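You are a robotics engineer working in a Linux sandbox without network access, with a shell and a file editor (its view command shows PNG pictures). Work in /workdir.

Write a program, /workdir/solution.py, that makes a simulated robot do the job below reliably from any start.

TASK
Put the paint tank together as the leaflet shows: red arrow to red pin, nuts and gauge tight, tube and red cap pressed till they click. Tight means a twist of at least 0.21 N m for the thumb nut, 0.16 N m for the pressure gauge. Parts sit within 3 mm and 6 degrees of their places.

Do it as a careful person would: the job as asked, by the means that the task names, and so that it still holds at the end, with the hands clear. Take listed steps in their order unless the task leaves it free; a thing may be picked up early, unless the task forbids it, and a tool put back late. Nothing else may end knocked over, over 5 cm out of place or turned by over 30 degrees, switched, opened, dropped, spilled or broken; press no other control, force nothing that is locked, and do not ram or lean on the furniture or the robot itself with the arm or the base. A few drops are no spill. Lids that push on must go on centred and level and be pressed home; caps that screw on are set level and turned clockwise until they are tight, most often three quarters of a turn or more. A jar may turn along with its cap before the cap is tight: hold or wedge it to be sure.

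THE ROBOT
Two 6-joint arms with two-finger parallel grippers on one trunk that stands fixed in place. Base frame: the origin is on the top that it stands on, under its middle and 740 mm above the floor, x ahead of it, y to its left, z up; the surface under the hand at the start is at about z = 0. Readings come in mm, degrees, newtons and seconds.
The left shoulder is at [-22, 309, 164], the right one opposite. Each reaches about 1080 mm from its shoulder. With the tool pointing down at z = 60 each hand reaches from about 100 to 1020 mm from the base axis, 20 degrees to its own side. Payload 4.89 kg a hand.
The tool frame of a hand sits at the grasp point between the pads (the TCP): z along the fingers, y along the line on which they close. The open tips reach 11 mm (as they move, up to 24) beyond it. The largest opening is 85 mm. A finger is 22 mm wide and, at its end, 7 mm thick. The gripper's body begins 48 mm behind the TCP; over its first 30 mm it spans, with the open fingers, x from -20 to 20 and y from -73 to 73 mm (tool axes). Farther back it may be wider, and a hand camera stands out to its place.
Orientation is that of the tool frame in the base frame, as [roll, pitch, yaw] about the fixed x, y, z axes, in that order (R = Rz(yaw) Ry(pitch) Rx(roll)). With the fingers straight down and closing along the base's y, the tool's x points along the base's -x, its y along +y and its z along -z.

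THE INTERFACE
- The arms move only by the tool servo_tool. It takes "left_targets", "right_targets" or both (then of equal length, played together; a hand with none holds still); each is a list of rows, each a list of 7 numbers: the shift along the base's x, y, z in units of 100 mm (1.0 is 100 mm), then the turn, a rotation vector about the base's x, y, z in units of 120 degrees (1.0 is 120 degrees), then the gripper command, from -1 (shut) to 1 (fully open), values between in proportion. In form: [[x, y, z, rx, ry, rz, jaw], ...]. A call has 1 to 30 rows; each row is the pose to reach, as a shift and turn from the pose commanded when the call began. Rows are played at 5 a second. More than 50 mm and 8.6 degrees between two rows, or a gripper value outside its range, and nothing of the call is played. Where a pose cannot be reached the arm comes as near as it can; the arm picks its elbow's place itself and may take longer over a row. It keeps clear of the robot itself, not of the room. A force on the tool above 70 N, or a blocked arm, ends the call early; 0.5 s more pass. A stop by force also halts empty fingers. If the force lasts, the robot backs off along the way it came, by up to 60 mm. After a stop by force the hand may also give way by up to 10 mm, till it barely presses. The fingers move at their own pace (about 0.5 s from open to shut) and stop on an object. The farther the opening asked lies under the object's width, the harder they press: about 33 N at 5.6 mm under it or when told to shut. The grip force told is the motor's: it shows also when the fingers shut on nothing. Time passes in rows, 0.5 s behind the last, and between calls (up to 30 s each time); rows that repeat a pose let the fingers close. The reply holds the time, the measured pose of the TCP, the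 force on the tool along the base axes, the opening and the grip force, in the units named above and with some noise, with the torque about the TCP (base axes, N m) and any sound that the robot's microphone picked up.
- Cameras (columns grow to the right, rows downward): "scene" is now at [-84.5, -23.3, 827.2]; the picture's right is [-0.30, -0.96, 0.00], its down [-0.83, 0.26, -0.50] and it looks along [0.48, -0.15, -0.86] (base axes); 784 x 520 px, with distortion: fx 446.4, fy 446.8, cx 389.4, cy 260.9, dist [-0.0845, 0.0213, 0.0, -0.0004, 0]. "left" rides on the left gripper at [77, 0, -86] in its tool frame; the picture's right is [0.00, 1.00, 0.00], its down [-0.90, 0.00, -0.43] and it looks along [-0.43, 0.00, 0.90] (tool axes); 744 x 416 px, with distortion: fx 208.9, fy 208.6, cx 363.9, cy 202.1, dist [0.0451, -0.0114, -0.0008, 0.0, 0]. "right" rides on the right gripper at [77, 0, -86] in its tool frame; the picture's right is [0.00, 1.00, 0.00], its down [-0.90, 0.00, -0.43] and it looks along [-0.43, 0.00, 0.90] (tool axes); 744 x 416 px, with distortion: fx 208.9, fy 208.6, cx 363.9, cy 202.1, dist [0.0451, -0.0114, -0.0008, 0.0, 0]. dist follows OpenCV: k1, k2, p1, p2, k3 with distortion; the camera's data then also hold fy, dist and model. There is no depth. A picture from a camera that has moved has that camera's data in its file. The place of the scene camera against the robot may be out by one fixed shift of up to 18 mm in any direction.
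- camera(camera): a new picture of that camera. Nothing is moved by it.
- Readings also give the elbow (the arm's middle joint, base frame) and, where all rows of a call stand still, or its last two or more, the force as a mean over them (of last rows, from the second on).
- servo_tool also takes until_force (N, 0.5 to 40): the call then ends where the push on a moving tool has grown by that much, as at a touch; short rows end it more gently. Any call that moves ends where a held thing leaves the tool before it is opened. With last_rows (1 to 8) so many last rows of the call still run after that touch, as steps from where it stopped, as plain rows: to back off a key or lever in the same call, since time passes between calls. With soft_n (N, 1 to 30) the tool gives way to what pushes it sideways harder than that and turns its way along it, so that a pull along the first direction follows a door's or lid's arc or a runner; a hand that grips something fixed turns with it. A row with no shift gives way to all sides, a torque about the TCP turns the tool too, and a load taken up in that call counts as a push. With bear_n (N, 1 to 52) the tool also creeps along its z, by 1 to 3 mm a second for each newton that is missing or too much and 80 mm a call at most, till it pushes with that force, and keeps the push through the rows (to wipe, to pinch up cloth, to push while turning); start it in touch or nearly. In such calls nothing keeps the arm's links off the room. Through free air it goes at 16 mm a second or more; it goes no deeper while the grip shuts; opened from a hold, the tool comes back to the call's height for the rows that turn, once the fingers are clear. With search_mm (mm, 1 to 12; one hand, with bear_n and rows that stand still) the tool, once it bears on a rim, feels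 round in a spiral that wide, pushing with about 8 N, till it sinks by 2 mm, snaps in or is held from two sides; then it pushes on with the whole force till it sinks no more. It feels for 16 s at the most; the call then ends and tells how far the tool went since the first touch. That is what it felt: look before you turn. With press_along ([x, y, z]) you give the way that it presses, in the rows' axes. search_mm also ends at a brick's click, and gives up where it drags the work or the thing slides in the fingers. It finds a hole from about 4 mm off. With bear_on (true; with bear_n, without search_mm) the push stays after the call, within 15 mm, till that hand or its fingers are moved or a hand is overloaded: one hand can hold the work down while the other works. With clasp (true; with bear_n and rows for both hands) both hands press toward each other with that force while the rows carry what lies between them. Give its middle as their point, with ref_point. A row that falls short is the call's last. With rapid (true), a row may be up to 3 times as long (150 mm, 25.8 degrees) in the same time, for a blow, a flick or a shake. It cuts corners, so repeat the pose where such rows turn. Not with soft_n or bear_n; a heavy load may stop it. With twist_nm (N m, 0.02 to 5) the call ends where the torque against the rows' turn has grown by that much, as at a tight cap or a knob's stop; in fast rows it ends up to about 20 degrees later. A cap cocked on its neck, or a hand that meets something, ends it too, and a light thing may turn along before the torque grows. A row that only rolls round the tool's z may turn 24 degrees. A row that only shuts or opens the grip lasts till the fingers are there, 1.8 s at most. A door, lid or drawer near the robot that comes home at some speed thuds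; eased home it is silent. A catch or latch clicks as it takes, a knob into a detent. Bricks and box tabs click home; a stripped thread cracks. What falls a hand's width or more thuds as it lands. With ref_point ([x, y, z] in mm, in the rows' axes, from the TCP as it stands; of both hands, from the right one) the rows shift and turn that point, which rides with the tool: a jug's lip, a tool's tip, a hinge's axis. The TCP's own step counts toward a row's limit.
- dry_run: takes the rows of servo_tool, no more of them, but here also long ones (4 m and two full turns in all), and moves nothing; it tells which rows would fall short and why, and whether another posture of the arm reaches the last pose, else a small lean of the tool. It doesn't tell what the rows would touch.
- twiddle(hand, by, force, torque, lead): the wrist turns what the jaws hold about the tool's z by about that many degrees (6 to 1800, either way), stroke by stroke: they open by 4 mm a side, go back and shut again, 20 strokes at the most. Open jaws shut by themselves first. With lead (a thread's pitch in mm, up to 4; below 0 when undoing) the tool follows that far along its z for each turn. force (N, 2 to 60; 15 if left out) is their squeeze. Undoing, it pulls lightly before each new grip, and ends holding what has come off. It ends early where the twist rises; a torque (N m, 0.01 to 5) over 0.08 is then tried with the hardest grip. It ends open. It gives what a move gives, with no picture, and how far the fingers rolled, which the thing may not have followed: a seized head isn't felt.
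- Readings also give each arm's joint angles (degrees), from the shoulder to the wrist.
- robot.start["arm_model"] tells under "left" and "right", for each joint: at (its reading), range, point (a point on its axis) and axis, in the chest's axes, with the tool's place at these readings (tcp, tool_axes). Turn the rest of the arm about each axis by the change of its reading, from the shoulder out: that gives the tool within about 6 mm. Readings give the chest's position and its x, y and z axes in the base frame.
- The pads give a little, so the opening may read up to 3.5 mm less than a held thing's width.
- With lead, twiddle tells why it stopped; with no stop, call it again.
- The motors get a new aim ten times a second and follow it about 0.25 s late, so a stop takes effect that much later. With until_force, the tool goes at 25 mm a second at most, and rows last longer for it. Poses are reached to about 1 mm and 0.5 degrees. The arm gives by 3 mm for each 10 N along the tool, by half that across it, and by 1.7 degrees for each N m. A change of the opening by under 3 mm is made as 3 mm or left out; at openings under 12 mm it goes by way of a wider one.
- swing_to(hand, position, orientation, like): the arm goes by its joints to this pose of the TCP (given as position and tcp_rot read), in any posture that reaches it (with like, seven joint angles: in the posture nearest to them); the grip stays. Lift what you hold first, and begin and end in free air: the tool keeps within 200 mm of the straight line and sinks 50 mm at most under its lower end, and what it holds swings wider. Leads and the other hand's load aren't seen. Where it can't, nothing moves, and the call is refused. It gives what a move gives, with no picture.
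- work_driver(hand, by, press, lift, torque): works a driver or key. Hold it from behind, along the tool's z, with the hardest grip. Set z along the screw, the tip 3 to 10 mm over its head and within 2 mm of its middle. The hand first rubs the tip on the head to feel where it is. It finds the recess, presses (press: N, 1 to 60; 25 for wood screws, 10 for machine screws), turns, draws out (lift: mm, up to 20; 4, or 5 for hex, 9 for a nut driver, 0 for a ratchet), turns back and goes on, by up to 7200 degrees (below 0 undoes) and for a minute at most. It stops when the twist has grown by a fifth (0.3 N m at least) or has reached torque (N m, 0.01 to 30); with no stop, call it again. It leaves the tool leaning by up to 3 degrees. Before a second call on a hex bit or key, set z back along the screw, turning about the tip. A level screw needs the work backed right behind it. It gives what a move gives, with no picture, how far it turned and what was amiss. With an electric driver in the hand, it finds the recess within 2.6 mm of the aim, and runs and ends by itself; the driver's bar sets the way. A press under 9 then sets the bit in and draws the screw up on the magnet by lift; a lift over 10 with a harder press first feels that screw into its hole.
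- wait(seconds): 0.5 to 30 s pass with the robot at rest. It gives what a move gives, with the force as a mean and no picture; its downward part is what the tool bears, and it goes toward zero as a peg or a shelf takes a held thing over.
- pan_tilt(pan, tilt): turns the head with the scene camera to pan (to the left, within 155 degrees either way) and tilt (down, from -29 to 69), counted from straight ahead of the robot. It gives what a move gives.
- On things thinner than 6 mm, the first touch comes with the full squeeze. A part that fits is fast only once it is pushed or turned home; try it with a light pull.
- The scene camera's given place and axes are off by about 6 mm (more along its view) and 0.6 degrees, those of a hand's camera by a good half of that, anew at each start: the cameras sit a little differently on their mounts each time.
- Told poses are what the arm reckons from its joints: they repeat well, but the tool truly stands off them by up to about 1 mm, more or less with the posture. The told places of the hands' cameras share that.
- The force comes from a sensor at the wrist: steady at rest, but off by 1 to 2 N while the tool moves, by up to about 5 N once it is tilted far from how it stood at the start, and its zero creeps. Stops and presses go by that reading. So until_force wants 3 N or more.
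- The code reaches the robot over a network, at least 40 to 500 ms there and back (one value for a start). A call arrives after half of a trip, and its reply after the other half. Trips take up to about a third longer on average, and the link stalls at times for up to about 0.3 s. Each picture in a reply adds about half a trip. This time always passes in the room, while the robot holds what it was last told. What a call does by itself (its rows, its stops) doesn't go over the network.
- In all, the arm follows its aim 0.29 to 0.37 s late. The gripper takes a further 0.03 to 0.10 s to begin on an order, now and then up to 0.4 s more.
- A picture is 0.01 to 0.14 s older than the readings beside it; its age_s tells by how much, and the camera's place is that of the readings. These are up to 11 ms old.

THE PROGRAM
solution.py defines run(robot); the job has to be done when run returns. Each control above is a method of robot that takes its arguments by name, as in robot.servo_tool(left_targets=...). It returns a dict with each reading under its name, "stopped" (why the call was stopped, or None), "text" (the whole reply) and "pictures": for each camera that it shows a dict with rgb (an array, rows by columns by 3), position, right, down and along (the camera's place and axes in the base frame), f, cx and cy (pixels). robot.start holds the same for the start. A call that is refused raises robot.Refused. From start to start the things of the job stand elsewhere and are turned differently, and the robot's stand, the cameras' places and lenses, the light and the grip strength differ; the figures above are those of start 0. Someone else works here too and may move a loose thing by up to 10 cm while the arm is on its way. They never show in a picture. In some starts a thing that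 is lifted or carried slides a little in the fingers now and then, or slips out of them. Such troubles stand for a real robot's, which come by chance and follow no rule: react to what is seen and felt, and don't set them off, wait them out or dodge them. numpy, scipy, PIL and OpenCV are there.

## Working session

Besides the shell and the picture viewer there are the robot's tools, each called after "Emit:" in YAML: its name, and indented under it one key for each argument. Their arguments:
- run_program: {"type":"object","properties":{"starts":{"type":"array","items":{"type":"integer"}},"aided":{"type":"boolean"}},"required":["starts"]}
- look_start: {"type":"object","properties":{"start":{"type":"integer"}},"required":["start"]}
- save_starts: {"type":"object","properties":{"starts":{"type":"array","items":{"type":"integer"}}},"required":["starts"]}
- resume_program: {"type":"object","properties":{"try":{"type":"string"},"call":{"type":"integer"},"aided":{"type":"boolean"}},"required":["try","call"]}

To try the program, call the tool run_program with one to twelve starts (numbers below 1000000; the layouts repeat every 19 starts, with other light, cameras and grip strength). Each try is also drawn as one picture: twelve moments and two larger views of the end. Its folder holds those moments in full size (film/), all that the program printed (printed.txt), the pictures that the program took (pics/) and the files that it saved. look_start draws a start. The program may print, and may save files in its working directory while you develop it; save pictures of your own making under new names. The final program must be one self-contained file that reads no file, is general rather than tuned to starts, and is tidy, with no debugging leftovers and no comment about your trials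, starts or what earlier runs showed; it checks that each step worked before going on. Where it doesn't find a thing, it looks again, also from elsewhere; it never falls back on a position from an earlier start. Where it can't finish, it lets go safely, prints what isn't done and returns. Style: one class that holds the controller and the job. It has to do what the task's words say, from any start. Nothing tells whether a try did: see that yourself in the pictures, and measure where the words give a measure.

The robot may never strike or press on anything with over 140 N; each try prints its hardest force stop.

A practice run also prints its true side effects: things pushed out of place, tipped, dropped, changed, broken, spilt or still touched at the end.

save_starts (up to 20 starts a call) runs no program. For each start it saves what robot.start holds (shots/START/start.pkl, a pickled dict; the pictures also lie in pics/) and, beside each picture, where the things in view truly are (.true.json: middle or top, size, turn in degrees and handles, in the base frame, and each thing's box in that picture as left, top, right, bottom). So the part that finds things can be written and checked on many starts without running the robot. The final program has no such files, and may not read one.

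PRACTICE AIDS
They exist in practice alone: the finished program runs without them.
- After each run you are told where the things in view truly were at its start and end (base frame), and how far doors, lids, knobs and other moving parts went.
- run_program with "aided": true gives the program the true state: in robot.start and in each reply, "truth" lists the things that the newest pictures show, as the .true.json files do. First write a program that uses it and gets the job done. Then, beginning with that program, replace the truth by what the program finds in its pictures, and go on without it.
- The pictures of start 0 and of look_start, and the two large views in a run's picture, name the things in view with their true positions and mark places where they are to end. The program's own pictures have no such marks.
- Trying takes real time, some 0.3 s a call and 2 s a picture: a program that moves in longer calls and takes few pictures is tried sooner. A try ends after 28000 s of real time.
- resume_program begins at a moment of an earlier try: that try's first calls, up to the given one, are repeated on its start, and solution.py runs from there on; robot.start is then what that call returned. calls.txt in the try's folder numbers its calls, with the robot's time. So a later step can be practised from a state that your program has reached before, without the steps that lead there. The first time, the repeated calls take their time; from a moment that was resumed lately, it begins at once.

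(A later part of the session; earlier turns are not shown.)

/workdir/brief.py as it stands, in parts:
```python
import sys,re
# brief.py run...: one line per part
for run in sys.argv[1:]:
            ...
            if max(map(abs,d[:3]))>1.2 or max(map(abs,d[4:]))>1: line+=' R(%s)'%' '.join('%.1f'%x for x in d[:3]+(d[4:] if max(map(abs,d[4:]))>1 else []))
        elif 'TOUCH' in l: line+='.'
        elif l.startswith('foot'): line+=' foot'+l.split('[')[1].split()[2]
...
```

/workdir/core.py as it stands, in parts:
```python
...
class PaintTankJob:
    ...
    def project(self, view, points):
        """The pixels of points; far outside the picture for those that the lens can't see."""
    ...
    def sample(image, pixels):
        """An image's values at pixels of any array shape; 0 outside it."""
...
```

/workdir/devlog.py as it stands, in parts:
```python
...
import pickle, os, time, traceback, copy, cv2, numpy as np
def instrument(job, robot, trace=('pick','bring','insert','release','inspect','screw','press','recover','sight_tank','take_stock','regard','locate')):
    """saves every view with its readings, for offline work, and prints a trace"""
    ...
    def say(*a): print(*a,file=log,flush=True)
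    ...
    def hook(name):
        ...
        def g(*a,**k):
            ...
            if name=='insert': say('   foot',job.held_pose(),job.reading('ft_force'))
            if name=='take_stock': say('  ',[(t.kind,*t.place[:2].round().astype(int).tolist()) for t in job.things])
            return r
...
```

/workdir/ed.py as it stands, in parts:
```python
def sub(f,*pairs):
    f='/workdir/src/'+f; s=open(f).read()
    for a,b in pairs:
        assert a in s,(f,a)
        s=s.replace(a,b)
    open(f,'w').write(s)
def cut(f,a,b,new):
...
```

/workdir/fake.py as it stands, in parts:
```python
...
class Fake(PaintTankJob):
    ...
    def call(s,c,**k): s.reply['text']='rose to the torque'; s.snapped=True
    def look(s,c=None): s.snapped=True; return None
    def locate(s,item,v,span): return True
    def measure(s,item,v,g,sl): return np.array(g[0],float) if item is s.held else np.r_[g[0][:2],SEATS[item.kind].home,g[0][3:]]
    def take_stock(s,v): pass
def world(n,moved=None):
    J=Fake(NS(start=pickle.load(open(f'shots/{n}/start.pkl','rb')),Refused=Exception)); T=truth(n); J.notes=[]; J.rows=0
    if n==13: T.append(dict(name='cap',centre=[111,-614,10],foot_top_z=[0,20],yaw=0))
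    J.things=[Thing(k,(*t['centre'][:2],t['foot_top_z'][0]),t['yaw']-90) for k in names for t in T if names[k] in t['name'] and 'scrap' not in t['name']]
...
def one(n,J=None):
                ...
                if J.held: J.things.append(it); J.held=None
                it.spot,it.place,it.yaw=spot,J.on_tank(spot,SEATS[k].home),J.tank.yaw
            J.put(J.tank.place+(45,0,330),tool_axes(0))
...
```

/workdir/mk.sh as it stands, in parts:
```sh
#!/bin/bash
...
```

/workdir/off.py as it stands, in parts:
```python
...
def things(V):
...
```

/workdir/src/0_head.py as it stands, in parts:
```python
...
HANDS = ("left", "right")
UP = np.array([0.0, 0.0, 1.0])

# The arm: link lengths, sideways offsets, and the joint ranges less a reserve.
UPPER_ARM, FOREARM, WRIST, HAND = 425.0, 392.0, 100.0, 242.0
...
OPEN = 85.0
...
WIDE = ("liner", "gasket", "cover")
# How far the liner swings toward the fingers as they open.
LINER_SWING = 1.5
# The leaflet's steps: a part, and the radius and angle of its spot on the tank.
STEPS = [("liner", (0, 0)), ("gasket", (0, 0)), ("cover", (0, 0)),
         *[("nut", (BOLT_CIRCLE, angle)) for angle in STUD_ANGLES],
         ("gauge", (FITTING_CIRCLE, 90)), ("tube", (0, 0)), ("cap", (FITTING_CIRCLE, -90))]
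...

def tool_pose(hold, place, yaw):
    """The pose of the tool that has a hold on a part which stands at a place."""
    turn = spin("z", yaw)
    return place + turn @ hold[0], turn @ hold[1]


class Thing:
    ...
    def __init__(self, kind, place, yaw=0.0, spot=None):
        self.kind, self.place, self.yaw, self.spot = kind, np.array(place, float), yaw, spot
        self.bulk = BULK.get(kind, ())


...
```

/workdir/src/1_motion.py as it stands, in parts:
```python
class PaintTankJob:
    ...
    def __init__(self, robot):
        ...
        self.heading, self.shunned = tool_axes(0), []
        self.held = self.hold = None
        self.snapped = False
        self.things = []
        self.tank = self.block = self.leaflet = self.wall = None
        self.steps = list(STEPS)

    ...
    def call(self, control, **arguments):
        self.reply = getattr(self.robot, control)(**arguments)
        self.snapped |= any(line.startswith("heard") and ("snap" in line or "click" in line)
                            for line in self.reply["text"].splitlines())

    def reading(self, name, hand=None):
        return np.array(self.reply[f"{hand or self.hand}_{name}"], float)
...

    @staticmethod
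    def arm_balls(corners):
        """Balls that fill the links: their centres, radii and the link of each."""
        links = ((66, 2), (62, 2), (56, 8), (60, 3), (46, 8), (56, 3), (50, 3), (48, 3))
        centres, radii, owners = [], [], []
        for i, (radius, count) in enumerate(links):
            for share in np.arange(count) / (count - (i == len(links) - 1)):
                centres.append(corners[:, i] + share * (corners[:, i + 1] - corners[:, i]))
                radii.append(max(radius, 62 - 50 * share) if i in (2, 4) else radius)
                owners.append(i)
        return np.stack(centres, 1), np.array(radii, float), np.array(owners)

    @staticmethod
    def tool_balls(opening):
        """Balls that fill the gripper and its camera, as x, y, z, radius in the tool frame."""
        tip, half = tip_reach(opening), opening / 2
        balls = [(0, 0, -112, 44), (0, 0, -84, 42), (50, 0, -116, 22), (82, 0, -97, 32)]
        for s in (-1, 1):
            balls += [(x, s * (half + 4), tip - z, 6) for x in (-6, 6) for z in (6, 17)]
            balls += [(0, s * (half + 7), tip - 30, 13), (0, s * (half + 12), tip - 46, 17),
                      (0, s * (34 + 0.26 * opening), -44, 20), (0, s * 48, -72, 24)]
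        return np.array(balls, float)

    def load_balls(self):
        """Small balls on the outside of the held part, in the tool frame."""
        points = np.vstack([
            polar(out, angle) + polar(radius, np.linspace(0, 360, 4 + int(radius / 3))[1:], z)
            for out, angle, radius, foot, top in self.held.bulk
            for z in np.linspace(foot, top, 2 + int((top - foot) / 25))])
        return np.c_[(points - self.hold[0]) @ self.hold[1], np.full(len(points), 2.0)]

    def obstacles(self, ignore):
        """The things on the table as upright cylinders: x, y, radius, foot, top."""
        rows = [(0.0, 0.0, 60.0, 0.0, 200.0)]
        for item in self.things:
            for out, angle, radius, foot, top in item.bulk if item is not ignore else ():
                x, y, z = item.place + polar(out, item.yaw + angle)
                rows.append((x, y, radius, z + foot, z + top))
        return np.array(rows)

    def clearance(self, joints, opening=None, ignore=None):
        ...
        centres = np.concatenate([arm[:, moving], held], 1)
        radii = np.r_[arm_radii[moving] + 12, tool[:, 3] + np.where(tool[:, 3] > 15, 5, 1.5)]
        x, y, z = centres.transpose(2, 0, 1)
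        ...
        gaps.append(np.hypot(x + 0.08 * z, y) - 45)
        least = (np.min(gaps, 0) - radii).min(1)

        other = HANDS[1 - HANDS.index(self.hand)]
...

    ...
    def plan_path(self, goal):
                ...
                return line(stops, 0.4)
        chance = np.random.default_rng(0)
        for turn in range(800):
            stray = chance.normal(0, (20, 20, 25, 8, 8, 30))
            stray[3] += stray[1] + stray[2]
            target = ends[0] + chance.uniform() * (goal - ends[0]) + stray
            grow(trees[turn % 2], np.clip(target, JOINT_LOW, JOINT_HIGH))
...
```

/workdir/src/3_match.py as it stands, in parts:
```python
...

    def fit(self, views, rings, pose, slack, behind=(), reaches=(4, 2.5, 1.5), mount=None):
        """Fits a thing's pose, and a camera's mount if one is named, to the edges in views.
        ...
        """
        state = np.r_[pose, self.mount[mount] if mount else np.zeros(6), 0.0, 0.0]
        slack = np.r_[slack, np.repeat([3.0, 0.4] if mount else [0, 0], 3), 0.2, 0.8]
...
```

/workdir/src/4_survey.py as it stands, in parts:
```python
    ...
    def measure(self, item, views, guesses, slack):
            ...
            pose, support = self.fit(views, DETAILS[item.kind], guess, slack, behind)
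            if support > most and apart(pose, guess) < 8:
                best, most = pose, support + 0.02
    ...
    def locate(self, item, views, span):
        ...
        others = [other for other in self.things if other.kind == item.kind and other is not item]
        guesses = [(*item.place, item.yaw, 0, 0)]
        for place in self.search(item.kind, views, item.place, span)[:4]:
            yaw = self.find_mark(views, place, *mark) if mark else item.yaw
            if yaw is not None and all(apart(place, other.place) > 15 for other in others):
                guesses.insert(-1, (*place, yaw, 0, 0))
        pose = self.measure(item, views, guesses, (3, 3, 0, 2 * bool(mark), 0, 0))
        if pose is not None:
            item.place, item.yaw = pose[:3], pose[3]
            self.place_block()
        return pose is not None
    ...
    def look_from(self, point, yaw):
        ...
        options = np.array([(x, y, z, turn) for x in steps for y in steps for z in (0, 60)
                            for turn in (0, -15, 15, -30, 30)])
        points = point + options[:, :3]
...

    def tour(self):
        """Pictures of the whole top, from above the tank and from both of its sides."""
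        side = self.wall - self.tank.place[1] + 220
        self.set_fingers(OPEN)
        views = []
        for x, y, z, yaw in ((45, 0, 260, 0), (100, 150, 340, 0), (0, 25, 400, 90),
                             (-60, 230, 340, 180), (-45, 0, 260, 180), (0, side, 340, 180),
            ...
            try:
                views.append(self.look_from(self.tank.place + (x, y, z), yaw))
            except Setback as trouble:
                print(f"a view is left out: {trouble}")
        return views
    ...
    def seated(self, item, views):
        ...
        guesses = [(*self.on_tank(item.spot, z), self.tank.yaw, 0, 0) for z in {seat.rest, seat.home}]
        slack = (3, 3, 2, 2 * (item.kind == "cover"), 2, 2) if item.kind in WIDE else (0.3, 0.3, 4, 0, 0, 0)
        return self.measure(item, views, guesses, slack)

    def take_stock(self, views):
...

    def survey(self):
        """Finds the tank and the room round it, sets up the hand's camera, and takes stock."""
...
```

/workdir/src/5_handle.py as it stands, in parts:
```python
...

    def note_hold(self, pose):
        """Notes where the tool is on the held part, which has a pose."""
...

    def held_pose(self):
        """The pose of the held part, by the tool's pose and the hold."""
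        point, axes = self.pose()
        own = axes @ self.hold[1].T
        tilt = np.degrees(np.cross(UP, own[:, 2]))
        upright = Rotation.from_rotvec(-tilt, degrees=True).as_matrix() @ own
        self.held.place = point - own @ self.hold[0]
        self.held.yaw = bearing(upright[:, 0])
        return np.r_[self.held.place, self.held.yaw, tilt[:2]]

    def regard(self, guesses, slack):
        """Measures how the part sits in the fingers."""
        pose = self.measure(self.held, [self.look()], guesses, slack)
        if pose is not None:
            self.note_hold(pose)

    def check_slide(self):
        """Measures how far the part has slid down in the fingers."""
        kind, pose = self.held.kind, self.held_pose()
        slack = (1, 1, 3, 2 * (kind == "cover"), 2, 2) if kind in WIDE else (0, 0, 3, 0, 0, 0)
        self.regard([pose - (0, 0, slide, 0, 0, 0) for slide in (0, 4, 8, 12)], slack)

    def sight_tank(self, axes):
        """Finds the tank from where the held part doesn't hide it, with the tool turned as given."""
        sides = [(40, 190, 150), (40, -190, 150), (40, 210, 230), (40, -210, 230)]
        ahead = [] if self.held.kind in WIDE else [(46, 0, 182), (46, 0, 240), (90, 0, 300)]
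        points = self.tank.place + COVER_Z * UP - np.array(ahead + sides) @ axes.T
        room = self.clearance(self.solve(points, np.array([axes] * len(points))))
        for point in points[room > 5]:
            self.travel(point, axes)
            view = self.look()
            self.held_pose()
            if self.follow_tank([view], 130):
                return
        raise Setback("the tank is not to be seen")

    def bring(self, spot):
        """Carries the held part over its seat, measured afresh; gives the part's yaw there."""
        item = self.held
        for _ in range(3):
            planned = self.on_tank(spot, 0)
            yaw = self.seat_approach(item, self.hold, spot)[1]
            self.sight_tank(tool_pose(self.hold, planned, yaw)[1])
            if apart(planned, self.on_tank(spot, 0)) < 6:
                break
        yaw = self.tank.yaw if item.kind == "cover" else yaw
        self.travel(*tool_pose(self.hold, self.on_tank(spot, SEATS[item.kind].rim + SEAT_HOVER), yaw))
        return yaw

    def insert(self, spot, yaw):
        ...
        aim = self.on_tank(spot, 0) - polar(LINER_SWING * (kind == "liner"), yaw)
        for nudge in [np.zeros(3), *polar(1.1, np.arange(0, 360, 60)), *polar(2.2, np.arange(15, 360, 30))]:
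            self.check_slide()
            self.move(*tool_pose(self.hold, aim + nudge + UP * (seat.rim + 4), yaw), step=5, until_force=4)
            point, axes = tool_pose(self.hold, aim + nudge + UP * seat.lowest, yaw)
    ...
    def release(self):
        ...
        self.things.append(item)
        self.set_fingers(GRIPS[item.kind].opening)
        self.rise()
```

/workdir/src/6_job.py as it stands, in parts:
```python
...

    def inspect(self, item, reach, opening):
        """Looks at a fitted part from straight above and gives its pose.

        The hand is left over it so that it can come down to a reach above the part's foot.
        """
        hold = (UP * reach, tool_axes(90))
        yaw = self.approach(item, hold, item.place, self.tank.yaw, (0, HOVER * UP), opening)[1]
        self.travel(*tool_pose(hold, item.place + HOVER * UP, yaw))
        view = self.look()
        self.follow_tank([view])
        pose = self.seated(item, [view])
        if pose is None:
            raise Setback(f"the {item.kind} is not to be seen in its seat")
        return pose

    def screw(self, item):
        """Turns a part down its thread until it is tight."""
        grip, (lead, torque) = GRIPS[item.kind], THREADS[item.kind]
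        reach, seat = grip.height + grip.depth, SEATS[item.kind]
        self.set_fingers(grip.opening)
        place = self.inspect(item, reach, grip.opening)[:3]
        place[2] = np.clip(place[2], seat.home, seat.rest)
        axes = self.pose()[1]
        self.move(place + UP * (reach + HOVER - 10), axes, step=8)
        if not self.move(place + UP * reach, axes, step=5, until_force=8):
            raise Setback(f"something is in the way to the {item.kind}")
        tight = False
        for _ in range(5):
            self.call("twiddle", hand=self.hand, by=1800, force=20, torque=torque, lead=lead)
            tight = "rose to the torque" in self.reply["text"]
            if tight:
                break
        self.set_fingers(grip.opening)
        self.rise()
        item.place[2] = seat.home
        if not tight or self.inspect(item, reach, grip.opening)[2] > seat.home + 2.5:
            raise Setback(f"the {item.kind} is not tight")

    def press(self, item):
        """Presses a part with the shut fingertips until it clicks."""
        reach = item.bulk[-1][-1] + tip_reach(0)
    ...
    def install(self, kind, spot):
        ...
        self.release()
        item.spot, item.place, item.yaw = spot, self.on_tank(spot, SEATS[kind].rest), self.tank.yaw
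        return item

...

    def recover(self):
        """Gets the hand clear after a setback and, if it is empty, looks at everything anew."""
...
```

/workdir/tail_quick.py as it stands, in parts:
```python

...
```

View /workdir/pics/a.png

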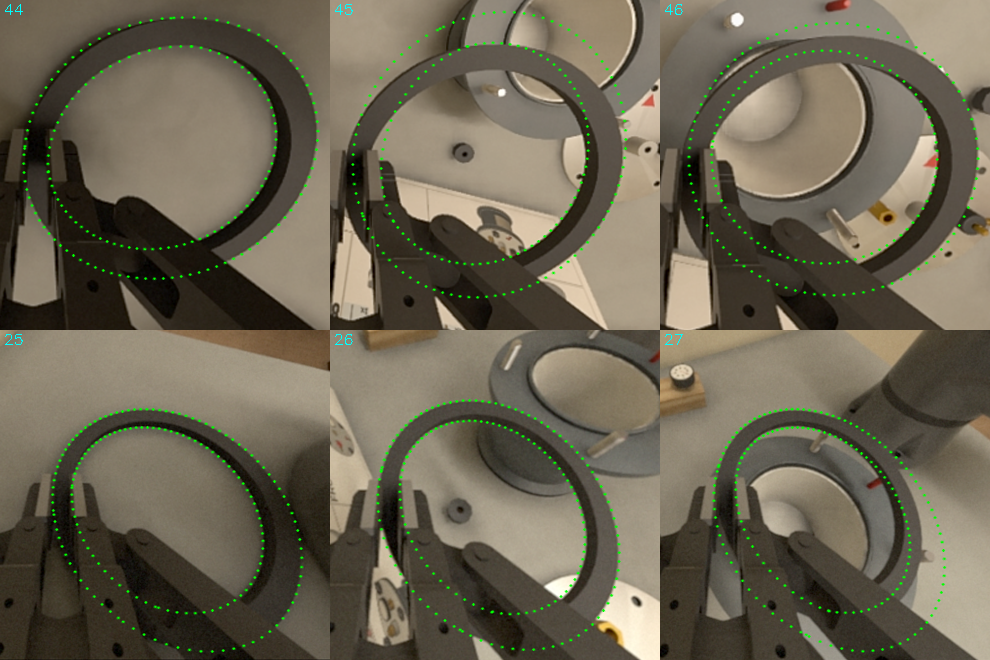

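```bash
cd /workdir && cp -r src src_ctx4
python - <<'E'
from ed import *
sub('0_head.py',
("UP = np.array([0.0, 0.0, 1.0])\n","UP = np.array([0.0, 0.0, 1.0])\nLEVEL = np.zeros(2)\n"),
('''def tool_pose(hold, place, yaw):
    """The pose of the tool that has a hold on a part which stands at a place."""
    turn = spin("z", yaw)
    return place + turn @ hold[0], turn @ hold[1]
''','''def tilt_of(axis):
    """The tilt about x and y that takes the upright to a direction."""
    return polar(np.degrees(np.arctan2(np.hypot(*axis[:2]), axis[2])), bearing(axis) + 90)[:2]


def tool_pose(hold, place, yaw, tilt=LEVEL):
    """The pose of the tool that has a hold on a part which stands at a place."""
    turn = stance([*place, yaw, *tilt])
    return place + turn @ hold[0], turn @ hold[1]
'''),
('''        self.bulk = BULK.get(kind, ())
''','''        self.tilt, self.bulk = LEVEL, BULK.get(kind, ())

    @property
    def pose(self):
        return np.r_[self.place, self.yaw, self.tilt]

    @pose.setter
    def pose(self, pose):
        self.place, self.yaw, self.tilt = np.array(pose[:3]), pose[3], np.array(pose[4:])
'''),
('''# How far the liner swings''','''# How far each value of a part's pose may be off what is expected, in the fingers or in its seat.
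PLAY = {"liner": (2, 2, 3, 0, 2, 2), "gasket": (7, 7, 4, 0, 4, 4), "cover": (2, 2, 3, 2, 2, 2)}
ROD_RADIUS = 3.5
# How far the liner swings'''))
sub('1_motion.py',
('''        self.reply = getattr(self.robot, control)(**arguments)
''','''        try:
            self.reply = getattr(self.robot, control)(**arguments)
        except self.robot.Refused as reason:
            raise Setback(f"the robot refused: {reason}") from reason
'''),
("np.where(tool[:, 3] > 15, 5, 1.5)","np.where(tool[:, 3] > 15, 4, 1.5)"))
sub('3_match.py',
("def fit(self, views, rings, pose, slack, behind=(), reaches=(4, 2.5, 1.5), mount=None):","def fit(self, views, rings, pose, slack, behind=(), mount=None):"),
('''        state = np.r_[pose, self.mount[mount] if mount''','''        reaches = (14, 7, 3, 1.5) if slack[0] > 5 else (4, 2.5, 1.5)
        state = np.r_[pose, self.mount[mount] if mount'''))
sub('4_survey.py',
("if support > most and apart(pose, guess) < 8:","if support > most and apart(pose, guess) < max(8, 2.5 * slack[0]):"),
('''        guesses = [(*item.place, item.yaw, 0, 0)]
''','''        guesses = [item.pose]
'''),
("guesses.insert(-1, (*place, yaw, 0, 0))","guesses.insert(-1, (*place, yaw, *item.tilt))"),
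('''        pose = self.measure(item, views, guesses, (3, 3, 0, 2 * bool(mark), 0, 0))
        if pose is not None:
            item.place, item.yaw = pose[:3], pose[3]
''','''        slack = PLAY[item.kind] if item.tilt.any() else (3, 3, 0, 2 * bool(mark), 0, 0)
        pose = self.measure(item, views, guesses, slack)
        if pose is not None:
            item.pose = pose
'''),
('''        slack = (3, 3, 2, 2 * (item.kind == "cover"), 2, 2) if item.kind in WIDE else (0.3, 0.3, 4, 0, 0, 0)
        return self.measure(item, views, guesses, slack)
''','''        if item.kind == "gasket":
            guesses += [(*place, 0, 0, 0) for z in (COLLAR_Z, PIN_Z)
                        for place in self.search("gasket", views, self.on_tank(item.spot, z), 40)[:1]]
        return self.measure(item, views, guesses, PLAY.get(item.kind, (0.3, 0.3, 4, 0, 0, 0)))
'''),
('''    def tour(self):
        """Pictures of the whole top, from above the tank and from both of its sides."""
        side = self.wall - self.tank.place[1] + 220
''','''    def tour(self, stray=0.0):
        """Pictures of the whole top, from above the tank and from both of its sides.

        The poses are scattered by a share of their usual spacing, to see behind things.
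        """
        side = -150 if self.wall is None else self.wall - self.tank.place[1] + 220
'''),
('''            try:
                views.append(self.look_from(self.tank.place + (x, y, z), yaw))
''','''            off = stray * self.chance.uniform(-1, 1, 4) * (90, 70, 0, 45)
            try:
                views.append(self.look_from(self.tank.place + (x, y, z) + off[:3], yaw + off[3]))
'''))
cut('4_survey.py','    def survey(self):',None,'''    def overview(self):
        """Finds the tank, the wall and the leaflet roughly, turning the head if need be."""
        views = [self.view(*named) for named in self.robot.start["pictures"].items()]
        for pan in (None, -35, 0, -60, 30):
            if pan is not None:
                self.call("pan_tilt", pan=pan, tilt=55)
                views.append(self.look("scene"))
            for place in self.search("tank", views, np.array([400.0, -100, 0]), 550)[:1]:
                self.tank = Thing("tank", place)
                self.things = [self.tank]
                self.wall, self.leaflet = self.find_wall(views), self.find_leaflet(views)
            if self.wall is not None and self.leaflet is not None:
                return
        if self.tank is None:
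            raise Setback("the tank is not to be seen")

    def survey(self, stray):
        """Finds the tank and the room round it, sets up the hand's camera, and takes stock."""
        self.overview()
        self.hand = "left"
        self.park()
        self.hand = "right"
        views = self.tour(stray)
        self.calibrate(views)
        self.wall = self.find_wall(views) or self.wall
        self.leaflet = self.find_leaflet(views) or self.leaflet
        self.take_stock(views)

''')
sub('1_motion.py',("""        self.tank = self.block = self.leaflet = self.wall = None
""","""        self.tank = self.leaflet = self.wall = None
        self.block = Thing("block", (0, 0, 0))
        self.chance = np.random.default_rng(0)
"""),("        chance = np.random.default_rng(0)\n        for turn","        for turn"),("stray = chance.normal","stray = self.chance.normal"),("ends[0] + chance.uniform()","ends[0] + self.chance.uniform()"))

cut('5_handle.py','    @staticmethod\n    def holds','    def note_hold','''    @staticmethod
    def holds(item):
        """The ways to hold a part, each with what it costs.

        A hold is the tool's pose in the part's frame, and whether the tool comes along its own axis.
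        """
        kind, grip = item.kind, GRIPS[item.kind]
        for lean in range(-grip.lean, grip.lean + 1, 5):
            slant = np.radians(abs(lean))
            corner = (tip_reach(grip.width) - grip.depth) * np.cos(slant) + 11 * np.sin(slant)
            contact = np.array([grip.out, 0, max(grip.height, corner + 2)])
            hides_tip = kind == "tube" and lean < -15
            cost = 0.06 * abs(lean) + 0.05 * max(lean, 0) + 3 * hides_tip
            for yaw in (90, -90) if grip.out or kind == "cover" else (90,):
                axes = spin("y", 3 * (kind == "liner")) @ tool_axes(yaw, lean)
                point = contact - grip.depth * axes[:, 2]
                yield cost, (point, axes, False)
                if abs(lean) > 15 and kind not in REST:
                    yield cost + 0.2, (point, axes, True)

    def approach(self, item, hold, pose, stops, opening):
        """The merit of the best way to hold a part that has a pose, and the part's yaw for it.

        The stops are distances along the way there.
        """
        yaws = pose[3] + (np.zeros(1) if item.kind == "cover" else np.arange(0, 360, 4.0))
        turns = stance([*pose[:3], 0, *pose[4:]]) @ spin("z", yaws[:, None])
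        points, axes = pose[:3] + turns @ hold[0], turns @ hold[1]
        way = -axes[:, :, 2] if hold[2] else UP
        postures = [self.solve(points + stop * way, axes) for stop in stops]
        room = self.clearance(np.vstack(postures), opening, item).reshape(len(stops), -1).min(0)
        roll = postures[0][:, 5]
        merit = np.interp(room, (-999, 0, 6, 25), (-2500, 0, 6.3, 7.25))
        merit -= 0.003 * np.nan_to_num(np.abs(roll) + 0.3 * np.abs(roll - self.posture()[5]))
        for shunned in self.shunned:
            merit -= 2.5 * (np.linalg.norm(turn_between(shunned, axes), axis=1) < 25)
        return merit.max(), yaws[np.argmax(merit)]

    def seat_approach(self, item, hold, spot):
        """The same for a part's seat, which lies at a radius and an angle on the tank."""
        seat = SEATS[item.kind]
        low = {"liner": 40, "gasket": 128}.get(item.kind, max(seat.rest + 8, seat.lowest))
        pose = np.r_[self.on_tank(spot, low), self.tank.yaw, LEVEL]
        return self.approach(item, (*hold[:2], False), pose, (0, seat.rim + SEAT_HOVER - low),
                             GRIPS[item.kind].opening)

    def choose_hold(self, item, spot):
        """The hold that suits both where a part lies and where it goes: merit, hold and yaw."""
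        best = -np.inf, None, None
        for cost, hold in sorted(self.holds(item), key=lambda option: option[0]):
            if best[0] > 7 - cost:
                break
            merit, yaw = self.approach(item, hold, item.pose, (0, HOVER / 2, HOVER),
                                       GRIPS[item.kind].opening)
            if merit - cost > best[0]:
                merit = min(merit, self.seat_approach(item, hold, spot)[0])
            if merit - cost > best[0]:
                best = merit - cost, hold, yaw
        return best

    def pick(self, item, spot):
        """Takes up a part, after a last look at it from close by."""
        self.set_fingers(GRIPS[item.kind].opening)
        for _ in range(3):
            planned = item.place
            _, hold, yaw = self.choose_hold(item, spot)
            point, axes = tool_pose(hold, item.place, yaw, item.tilt)
            way = -axes[:, 2] if hold[2] else UP
            self.travel(point + HOVER * way, axes)
            self.way_out = way
            if not self.locate(item, [self.look()], 40):
                raise Setback(f"the {item.kind} is not where it was")
            if apart(item.place, planned) < 4:
                break
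        if item.kind != "cover":
            item.yaw = yaw
        self.reach(item, *tool_pose(hold, item.place, item.yaw, item.tilt))
        self.set_fingers(0)
        if not self.grips(item):
            raise Setback(f"the fingers missed the {item.kind}")
        self.things.remove(item)
        self.held, self.source = item, item.place
        self.note_hold(item.pose)
        self.regard(self.look(), [item.pose], PLAY.get(item.kind, (3, 3, 0, 0, 0, 0)))
        self.rise()
        if item.kind in WIDE:
            self.check_slide(self.look())

    def reach(self, item, point, axes):
        """Goes from the hover to a pose at a part, gently."""
        self.move(point + (HOVER - 10) * self.way_out, axes, step=8)
        arrived = self.move(point, axes, step=5, until_force=8)
        if not arrived or np.linalg.norm(self.pose()[0] - point) > 2.5:
            raise Setback(f"the hand doesn't get to the {item.kind}")

''')
cut('5_handle.py','    def held_pose','    def bring','''    def held_pose(self):
        """The pose of the held part, by the tool's pose and the hold."""
        point, axes = self.pose()
        own = axes @ self.hold[1].T
        tilt = tilt_of(own[:, 2])
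        yaw = bearing(stance([0, 0, 0, 0, *tilt]).T @ own[:, 0])
        self.held.pose = np.r_[point - own @ self.hold[0], yaw, tilt]
        return self.held.pose

    def regard(self, view, guesses, slack):
        """Measures how the part sits in the fingers."""
        pose = self.measure(self.held, [view], guesses, slack)
        if pose is not None:
            self.note_hold(pose)
        self.held_pose()

    def check_slide(self, view):
        """Measures how far the part has slid down in the fingers."""
        pose = self.held_pose()
        self.regard(view, [pose - (0, 0, slide, 0, 0, 0) for slide in (0, 4, 8, 12)],
                    PLAY.get(self.held.kind, (0, 0, 3, 0, 0, 0)))

    def check_tip(self, view):
        """Measures how the tube hangs, by where its tip shows against the bare cover."""
        tip = self.held_pose()[:3]
        sight = tip - view.origin
        if np.hypot(*sight[:2]) < 45:
            return
        bare = self.on_tank((45, 180), COVER_Z + PLATE)
        self.travel(self.pose()[0] + bare + sight * 65 / sight[2] - tip, self.heading)
        view = self.look()
        self.check_slide(view)
        pose = self.held_pose()
        head = pose[:3] + GRIPS["tube"].height * stance(pose)[:, 2]
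        steps = np.arange(-15, 15, 0.3)
        tips = pose[:3] + np.stack(np.meshgrid(steps, steps, [0.0]), -1).reshape(-1, 1, 3)

        def step_up(angles, shares):
            outward = polar(1, bearing(-sight) + np.array(angles))
            middles = tips + np.array(shares)[:, None] * (head - tips)
            outer, inner = (self.sample(view.light, self.project(view, middles + r * outward))
                            for r in (ROD_RADIUS + 1.3, ROD_RADIUS - 1.3))
            return (outer - inner).mean(1)

        end = step_up((-30, 0, 30), (0, 0, 0))
        flanks = [step_up([side] * 3, (0.05, 0.15, 0.3)) for side in (-90, 90)]
        score = np.min([end, *flanks], 0).clip(0) * np.sum([end, *flanks], 0)
        tip = tips[np.argmax(score), 0]
        self.tip_log = (tip - pose[:3], score.max(), end[np.argmax(score)], [f[np.argmax(score)] for f in flanks])
        if score.max() > 0.03 and apart(tip, pose) > 1.5:
            self.note_hold(np.r_[tip, pose[3], tilt_of(head - tip)])

    def sight_tank(self, axes):
        """Finds the tank from where the held part doesn't hide it; best with the tool as given."""
        sides = [(40, 190, 150), (40, -190, 150), (40, 210, 230), (40, -210, 230)]
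        ahead = [] if self.held.kind in WIDE else [(46, 0, 182), (46, 0, 240), (90, 0, 300)]
        poses = [(self.tank.place + COVER_Z * UP - turn @ axes @ offset, turn @ axes)
                 for turn in spin("z", np.c_[[0, 30, -30, 60, -60, 90, -90]]) for offset in ahead + sides]
        points, frames = map(np.array, zip(*poses))
        for i in np.flatnonzero(self.clearance(self.solve(points, frames)) > 5)[:5]:
            self.travel(points[i], frames[i])
            view = self.look()
            self.check_slide(view)
            if self.follow_tank([view], 130):
                return view
        raise Setback("the tank is not to be seen")

''')
sub('5_handle.py',
('''            self.sight_tank(tool_pose(self.hold, planned, yaw)[1])
''','''            view = self.sight_tank(tool_pose(self.hold, planned, yaw)[1])
'''),
('''        yaw = self.tank.yaw if item.kind == "cover" else yaw
        self.travel(''','''        yaw = self.tank.yaw if item.kind == "cover" else yaw
        if item.kind == "tube":
            self.check_tip(view)
        self.travel('''),
('''        for nudge in [np.zeros(3), *polar(1.1, np.arange(0, 360, 60)), *polar(2.2, np.arange(15, 360, 30))]:
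            self.check_slide()
''','''        first = self.chance.uniform(0, 60)
        for nudge in [np.zeros(3), *polar(1.1, first + np.arange(0, 360, 60)),
                      *polar(2.2, first + np.arange(30, 360, 60))]:
            self.check_slide(self.look())
'''),
('''        self.set_fingers(GRIPS[item.kind].opening)
        self.rise()
''','''        self.set_fingers(GRIPS[item.kind].opening)
        self.rise()

    def put_back(self):
        """Sets the held part down where it was taken from."""
        item = self.held
        pose = np.r_[self.source, item.yaw, LEVEL]
        yaw = self.approach(item, (*self.hold[:2], False), pose, (0, HOVER), self.width())[1]
        self.travel(*tool_pose(self.hold, self.source + HOVER * UP, yaw))
        self.move(*tool_pose(self.hold, self.source, yaw), step=3, until_force=4)
        self.held_pose()
        self.release()
'''))
sub('1_motion.py',("self.held = self.hold = None","self.held = self.hold = self.source = None"))
cut('6_job.py','    def inspect','    def screw','''    def inspect(self, item, reach, opening):
        """Looks at a fitted part from straight above and gives its pose.

        The hand is left over it so that it can come down to a reach above the part's foot.
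        """
        hold = (UP * reach, tool_axes(90), False)
        for _ in range(3):
            yaw = self.approach(item, hold, item.pose, (0, HOVER), opening)[1]
            self.travel(*tool_pose(hold, item.place + HOVER * UP, yaw))
            view = self.look()
            self.follow_tank([view])
            pose = self.seated(item, [view])
            if pose is not None:
                return pose
            self.shunned.append(self.heading)
        raise Setback(f"the {item.kind} is not to be seen in its seat")

    def settle(self, item):
        """Makes sure that a wide part lies level in the middle of its seat."""
        spot = item.spot
        for attempt in range(4):
            self.set_fingers(OPEN)
            pose = self.inspect(item, 200 - item.place[2], OPEN)
            off, high = apart(pose, self.tank.place), pose[2] - SEATS[item.kind].home
            if item.kind == "liner":
                if off < 1.6 + 0.3 * attempt and high < 5:
                    return
                self.centre_liner(pose)
            elif off < 2.5 and high < 2 and np.hypot(*pose[4:]) < 1.6:
                return
            else:
                item.pose, item.spot = pose, None
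                self.install(item.kind, spot)
        raise Setback(f"the {item.kind} doesn't lie well in its seat")

    def centre_liner(self, pose):
        """Pushes the liner to the tank's middle with the shut fingertips, low on its inside."""
        toward = bearing(self.tank.place - pose[:3])
        self.set_fingers(0)
        options = [(toward + turn, tool_axes(toward + turn + half, lean))
                   for turn in (0, 15, -15, 30, -30) for half, lean in ((180, -20), (0, 20))]
        for toward, axes in options:
            corner = tip_reach(0) * axes[:, 2] + spin("z", toward) @ spin("y", -20) @ (11, 0, 0)
            point = self.tank.place + polar(LINER_WALL, toward, 78) - corner
            before = point - polar(10, toward)
            ends = np.array([point, before + 70 * UP])
            if self.clearance(self.solve(ends, np.array([axes] * 2)), 0, self.fitted("liner")[0])[1] > 5:
                break
        self.travel(before + 70 * UP, axes)
        if self.move(before, axes, step=5, until_force=4):
            self.move(point, axes, step=1, until_force=4)
            self.move(before, axes, step=5)
        self.rise()

''')
sub('0_head.py',("LINER_SWING = 1.5\n","LINER_SWING = 1.5\n# How far from the liner's axis the shut fingertips meet its wall.\nLINER_WALL = 49.2\n"))
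sub('6_job.py',
('''        axes = self.pose()[1]
        self.move(place + UP * (reach + HOVER - 10), axes, step=8)
        if not self.move(place + UP * reach, axes, step=5, until_force=8):
            raise Setback(f"something is in the way to the {item.kind}")
''','''        self.reach(item, place + UP * reach, self.pose()[1])
'''),
('''        item.spot, item.place, item.yaw = spot, self.on_tank(spot, SEATS[kind].rest), self.tank.yaw
''','''        item.spot, item.pose = spot, np.r_[self.on_tank(spot, SEATS[kind].rest), self.tank.yaw, LEVEL]
'''),
('''            self.set_fingers(OPEN)
            self.inspect(item, 200 - item.place[2], OPEN)
''','''            self.settle(item)
'''))
cut('6_job.py','    def recover',None,'''    def get_clear(self):
        """Takes the hand back from where a setback has left it."""
        if not self.held:
            self.set_fingers(min(self.width() + 12, OPEN))
        self.rise()

    def recover(self, stray):
        """Gets the hand clear and, if it is empty, looks at everything anew."""
        self.get_clear()
        if not self.held:
            views = self.tour(stray)
            self.follow_tank(views, 130)
            self.take_stock(views)

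    def attempt_step(self, attempt):
        """An attempt at the step in turn, from a fresh look if it isn't the first."""
        stray = min(attempt / 2, 1)
        if self.block not in self.things:
            self.survey(stray)
        elif attempt:
            self.recover(stray * (attempt > 1))
        self.do_step(*self.steps[0])

    def work(self):
        """Takes the leaflet's steps in their order, then clears the hand away."""
        attempt = 0
        while self.steps and attempt < ATTEMPTS:
            try:
                self.attempt_step(attempt)
                self.steps.pop(0)
                attempt, self.shunned = 0, []
            except Setback as trouble:
                print(f"setback: {trouble}")
                self.shunned.append(self.heading)
                attempt += 1
        if self.steps:
            print("not done:", ", ".join(kind for kind, _ in self.steps))
        for action in (self.rise, self.put_back, self.park) if self.tank else ():
            try:
                action()
            except Setback as trouble:
                print(f"setback: {trouble}")
''')
sub('5_handle.py',('''        item = self.held
        pose = np.r_[self.source''','''        item = self.held
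        if not item:
            return
        pose = np.r_[self.source'''))
s=open('devlog.py').read()
s=s.replace("'regard','locate')):","'regard','locate','check_tip','centre_liner')):").replace("            if name=='take_stock'","            if name=='check_tip': say('   tip',getattr(job,'tip_log',None))\n            if name=='take_stock'")
open('devlog.py','w').write(s)
s=open('brief.py').read()
s=s.replace("        elif 'TOUCH' in l","        elif l.startswith('tip'): line+=' '+re.sub(r'(\\.\\d\\d)\\d+',r'\\1',l).replace('array','')\n        elif l.startswith('centre_liner'): line+=' CENTRE'\n        elif 'TOUCH' in l")
open('brief.py','w').write(s)
s=open('fake.py').read()
s=s.replace("    def take_stock(s,v): pass","    def take_stock(s,v): pass\n    def sample(s,im,px): return np.zeros(px.shape[:-1])\n    def project(s,v,p): return p[...,:2]\n    def search(s,*a): return []").replace("s.snapped=True; return None","s.snapped=True; p,R=s.pose(); return NS(origin=p+R@(77,0,-86),light=None)")
s=s.replace("it.spot,it.place,it.yaw=spot,J.on_tank(spot,SEATS[k].home),J.tank.yaw","it.spot,it.pose=spot,np.r_[J.on_tank(spot,SEATS[k].home),J.tank.yaw,0,0]")
open('fake.py','w').write(s)
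E
./mk.sh tail_quick.py; OMP_NUM_THREADS=1 timeout 570 python fake.py | cut -c1-250
```

```text
 0 views 8 lin 7/-0 gas 7/-0 cov 7/-0 nut 6/-10 nut 7/+0 nut 7/-0 nut 6/-0 gau 5/-15 tub 3/+25 cap 5/-30  rows 1731 cpu 12
 1 views 8 lin 7/+0 gas 7/+0 cov 7/-0 nut 6/+5 nut 6/-0 nut 5/+10 nut 5/+15 gau 4/-25 tub 3/+30 cap 4/-30  rows 1774 cpu 20
 2 views 8 lin 6/+0 gas 7/+0 cov 7/-0 nut 7/+0 nut 6/+0 nut 5/+5 nut 5/+5 gau 6/+5 tub 5/-15 cap 4/-30  rows 1749 cpu 13
 3 views 8 lin 7/-0 gas 7/+0 cov 7/-0 nut 6/-10 nut 7/+0 nut 7/-0 nut 6/-0 gau 5/-15 tub 3/+25 cap 6/-10  rows 1737 cpu 11
 4 views 8 lin 7/-0 gas 6/-10 cov 7/-0 nut 6/-10 nut 6/+0 nut 6/+0 nut 6/-0 gau 5/-20 tub 3/+25 cap -19/+30![ 428 -538]  rows 1765 cpu 16
 5 views 8 lin 6/-0 gas 2/-60 cov 7/+0 nut 7/-0 nut 7/+0 nut 7/-0 nut 6/+0 gau 4/-30 tub 5/-10 cap 6/-5  rows 1711 cpu 13
 6 views 8 lin 6/+0 gas 4/-35 cov 7/-0 nut 6/-10 nut 7/-0 nut 6/-10 nut 5/-30 gau 4/-35 tub 6/+5 cap 6/+5  rows 1699 cpu 14
 7 views 8 lin 7/-0 gas 6/-5 cov 7/-0 nut 6/-10 nut 7/+0 nut 7/-0 nut 6/-0 gau 5/-20 tub 4/+20 cap 6/-10  rows 1701 cpu 10
 8 views 8 lin 6/+0 gas 3/-50 cov 7/-0 nut 7/-0 nut 7/-0 nut 7/-5 nut 6/+5 gau 6/-5 tub 6/+0 cap 7/-0  rows 1646 cpu 12
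 9 views 8 lin 7/+0 gas 7/+0 cov 7/-0 nut 6/-10 nut 7/+0 nut 6/-0 nut 6/+5 gau 5/-15 tub 4/+20 cap 4/-35  rows 1738 cpu 12
10 views 8 lin 7/+0 gas 6/-10 cov 7/-0 nut 6/-10 nut 7/+0 nut 6/+0 nut 6/-15 gau 4/-25 tub 3/+25 cap 4/-40  rows 1771 cpu 13
11 views 8 lin 6/+0 gas 5/-30 cov 7/+0 nut 6/-10 nut 6/+5 nut 5/-25 nut 5/-30 gau 6/-0 tub 6/+0 cap 5/-20  rows 1659 cpu 15
12 views 8 lin 7/+0 gas 6/-10 cov 7/-0 nut 6/-10 nut 7/-0 nut 7/-0 nut 7/-5 gau 4/-30 tub 3/+25 cap 4/-40  rows 1716 cpu 12
13 views 8 lin 6/-0 gas 6/-0 cov 7/-0 nut 7/-0 nut 7/-0 nut 6/+0 nut -1/-70![ 192 -411] gau -14/-40![ 338 -686] tub 5/-15 cap -4/-70![ 111 -614]  rows 1762 cpu 22
14 views 8 lin 6/-0 gas 5/-30 cov 7/+0 nut 7/-0 nut 7/+0 nut 6/-10 nut -0/-65![ 193 -379] gau 4/-30 tub 6/-5 cap 6/+0  rows 1686 cpu 16
15 views 8 lin 6/+0 gas 5/-25 cov 7/-0 nut 6/-10 nut 5/-25 nut 5/+10 nut -4/-65![ 202 -482] gau 4/-25 tub 6/+5 cap 5/+5  rows 1758 cpu 23
16 views 8 lin 7/+0 gas 6/-15 cov 7/-0 nut 6/-10 nut 6/+0 nut 6/+5 nut 5/-15 gau 5/-20 tub 4/+20 cap -18/-25![ 632 -478]  rows 1755 cpu 18
17 views 8 lin 7/+0 gas 7/+0 cov 7/-0 nut 6/-10 nut 7/-0 nut 7/+0 nut 6/-0 gau 5/-20 tub 4/+20 cap 5/-20  rows 1713 cpu 10
18 views 8 lin 7/+0 gas 6/-5 cov 7/-0 nut 6/-10 nut 7/+0 nut 6/+0 nut 6/-5 gau 5/-15 tub 5/-15 cap 4/-35  rows 1738 cpu 13
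```

```bash
cd /workdir && cat > t_bind.py <<'E'
from t_left import *
import core,sys
def bind(J,it,hold,yaw,opening):
    p,R=tool_pose(hold,it.place,yaw); way=-R[:,2] if hold[2] else UP; out=[]
    for h in (0,24,48):
        q=J.solve((p+h*way)[None],R[None]); base=J.clearance(q,opening,it)[0]; line='h%d %s room %.1f:'%(h,q[0],base)
        T=list(J.things); tp=J.tank.place.copy()
        for k in sorted({t.kind for t in T}):
            J.things=[t for t in T if t.kind!=k]; r=J.clearance(q,opening,it)[0]
            if r>base+.05: line+=' -%s %.1f'%(k,r)
        J.things=T; w=J.wall; J.wall=None; r=J.clearance(q,opening,it)[0]; J.wall=w
        if r>base+.05: line+=' -wall %.1f'%r
        o=core.OWN_RESERVE; core.OWN_RESERVE=(-50,)*5; r=J.clearance(q,opening,it)[0]; core.OWN_RESERVE=o
        if r>base+.05: line+=' -self %.1f'%r
        print('    ',line)
if __name__=='__main__':
  for n,kind,pos in ((13,'gauge',(338,-686)),(13,'cap',(111,-614)),(15,'nut',(202,-482))):
    J,it,spot=stage(n,kind,pos); g=GRIPS[kind]; res=[]
    for cost,hold in J.holds(it):
        m,yaw=J.approach(it,hold,it.pose,(0,24,48),g.opening); res.append((m,J.seat_approach(it,hold,spot)[0],hold,yaw))
    for m,ms,hold,yaw in sorted(res,key=lambda x:-x[0])[:2]:
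        print(n,kind,'merit %.1f seat %.1f lean %.0f'%(m,ms,np.degrees(np.arcsin(-hold[1][2,0]))),hold[2]); bind(J,it,hold,yaw,g.opening)
E
OMP_NUM_THREADS=1 python t_bind.py
```

```text
13 gauge merit -10.9 seat 7.1 lean 40 False
     h0 [-51.  12. 157. 204. 110.  26.] room -4.3: -cover 1.9
     h24 [-51.   4. 156. 195. 110.  26.] room -4.3: -cover -2.4
     h48 [-51.  -3. 155. 187. 110.  26.] room -4.3: -cover -2.4
13 gauge merit -11.3 seat 7.2 lean -40 False
     h0 [ -51.   12.  157.  204.  110. -154.] room -4.3: -cover 1.9
     h24 [ -51.    4.  156.  195.  110. -154.] room -4.3: -cover -2.4
     h48 [ -51.   -3.  155.  187.  110. -154.] room -4.3: -cover -2.4
13 cap merit 0.1 seat 6.6 lean -70 False
     h0 [-48.  20. 152. 126. 151. -40.] room 0.2: -cover 3.3
     h24 [-48.  13. 152. 119. 151. -40.] room 0.2: -cover 7.4
     h48 [-48.   7. 151. 112. 151. -40.] room 0.2: -cover 7.4
13 cap merit 0.1 seat 6.6 lean -70 True
     h0 [-48.  20. 152. 126. 151. -40.] room 0.2: -cover 3.3
     h24 [-44.  18. 148. 115. 148. -35.] room 6.1: -gauge 6.2
     h48 [-40.  17. 144. 107. 144. -31.] room 7.6: -gauge 11.5
15 nut merit 0.5 seat 6.6 lean -70 True
     h0 [-65.  23. 133.  86.  97.  -2.] room 0.8: -cover 1.0
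     h24 [-65.  23. 130.  83.  96.  -2.] room 1.7: -cover 5.4
     h48 [-64.  24. 126.  80.  96.  -2.] room 0.5: -gauge 2.4
15 nut merit 0.4 seat 6.6 lean -65 True
     h0 [-65.  18. 136.  89.  97.  -3.] room 0.5: -cover 1.5
     h24 [-65.  19. 132.  86.  96.  -3.] room 1.3: -cover 5.1
     h48 [-65.  19. 128.  83.  96.  -3.] room 2.1: -cover 5.9
```

```bash
cd /workdir && python - <<'E'
from ed import *
sub('1_motion.py',("""        least = (np.min(gaps, 0) - radii).min(1)
""","""        gaps = np.min(gaps, 0) - radii
        least = np.minimum(gaps.min(1), 4 * gaps[:, 0].clip(None, 0) + gaps[:, 0].clip(0))
"""))
cut('5_handle.py','''        yaws = pose[3] + (np.zeros(1)''','    def seat_approach','''        yaw, rounds = pose[3], (np.arange(0, 360, 4.0), np.arange(-3.0, 4.0))
        for changes in [np.zeros(1)] if item.kind == "cover" else rounds:
            turns = stance([*pose[:3], yaw, *pose[4:]]) @ spin("z", changes[:, None])
            points, axes = pose[:3] + turns @ hold[0], turns @ hold[1]
            way = -axes[:, :, 2] if hold[2] else UP
            postures = np.vstack([self.solve(points + stop * way, axes) for stop in stops])
            room = self.clearance(postures, opening, item).reshape(len(stops), -1).min(0)
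            roll = postures[:len(changes), 5]
            merit = np.interp(room, (-999, 0, 6, 25), (-2500, 0, 6.3, 7.25))
            merit -= 0.003 * np.nan_to_num(np.abs(roll) + 0.3 * np.abs(roll - self.posture()[5]))
            for shunned in self.shunned:
                merit -= 2.5 * (np.linalg.norm(turn_between(shunned, axes), axis=1) < 25)
            yaw += changes[np.argmax(merit)]
        return merit.max(), yaw

''')
E
./mk.sh tail_quick.py; OMP_NUM_THREADS=1 python t_bind.py | head -8;  OMP_NUM_THREADS=1 timeout 570 python fake.py 13 15 16 4 | cut -c1-250
```

```text
13 gauge merit -15.0 seat 7.1 lean 40 False
     h0 [-49.  11. 156. 201. 113.  30.] room -5.9: -cover -0.5
     h24 [-49.   4. 155. 193. 113.  30.] room -5.9: -cover -5.5
     h48 [-49.  -3. 154. 185. 113.  30.] room -5.9: -cover -5.5
13 gauge merit -15.4 seat 7.2 lean -40 False
     h0 [ -49.   11.  156.  201.  113. -150.] room -5.9: -cover -0.5
     h24 [ -49.    4.  155.  193.  113. -150.] room -5.9: -cover -5.5
     h48 [ -49.   -3.  154.  185.  113. -150.] room -5.9: -cover -5.5
13 views 8 lin 6/+0 gas 6/-0 cov 7/-0 nut 7/-0 nut 7/-0 nut 6/+0 nut -1/-70![ 192 -411] gau -18/-40![ 338 -686] tub 5/-15 cap -4/-70![ 111 -614]  rows 1769 cpu 26
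15 views 8 lin 6/+0 gas 5/-25 cov 7/-0 nut 6/-10 nut 5/-25 nut 5/+10 nut -4/-65![ 202 -482] gau 4/-25 tub 6/+5 cap 5/+5  rows 1756 cpu 27
16 views 8 lin 7/+0 gas 6/-15 cov 7/-0 nut 6/-10 nut 6/-0 nut 6/+5 nut 5/-15 gau 5/-20 tub 4/+20 cap -16/-25![ 632 -478]  rows 1758 cpu 23
 4 views 8 lin 7/-0 gas 6/-10 cov 7/-0 nut 6/-10 nut 6/+0 nut 6/+0 nut 6/+0 gau 5/-20 tub 3/+25 cap -19/+30![ 428 -538]  rows 1760 cpu 20
```

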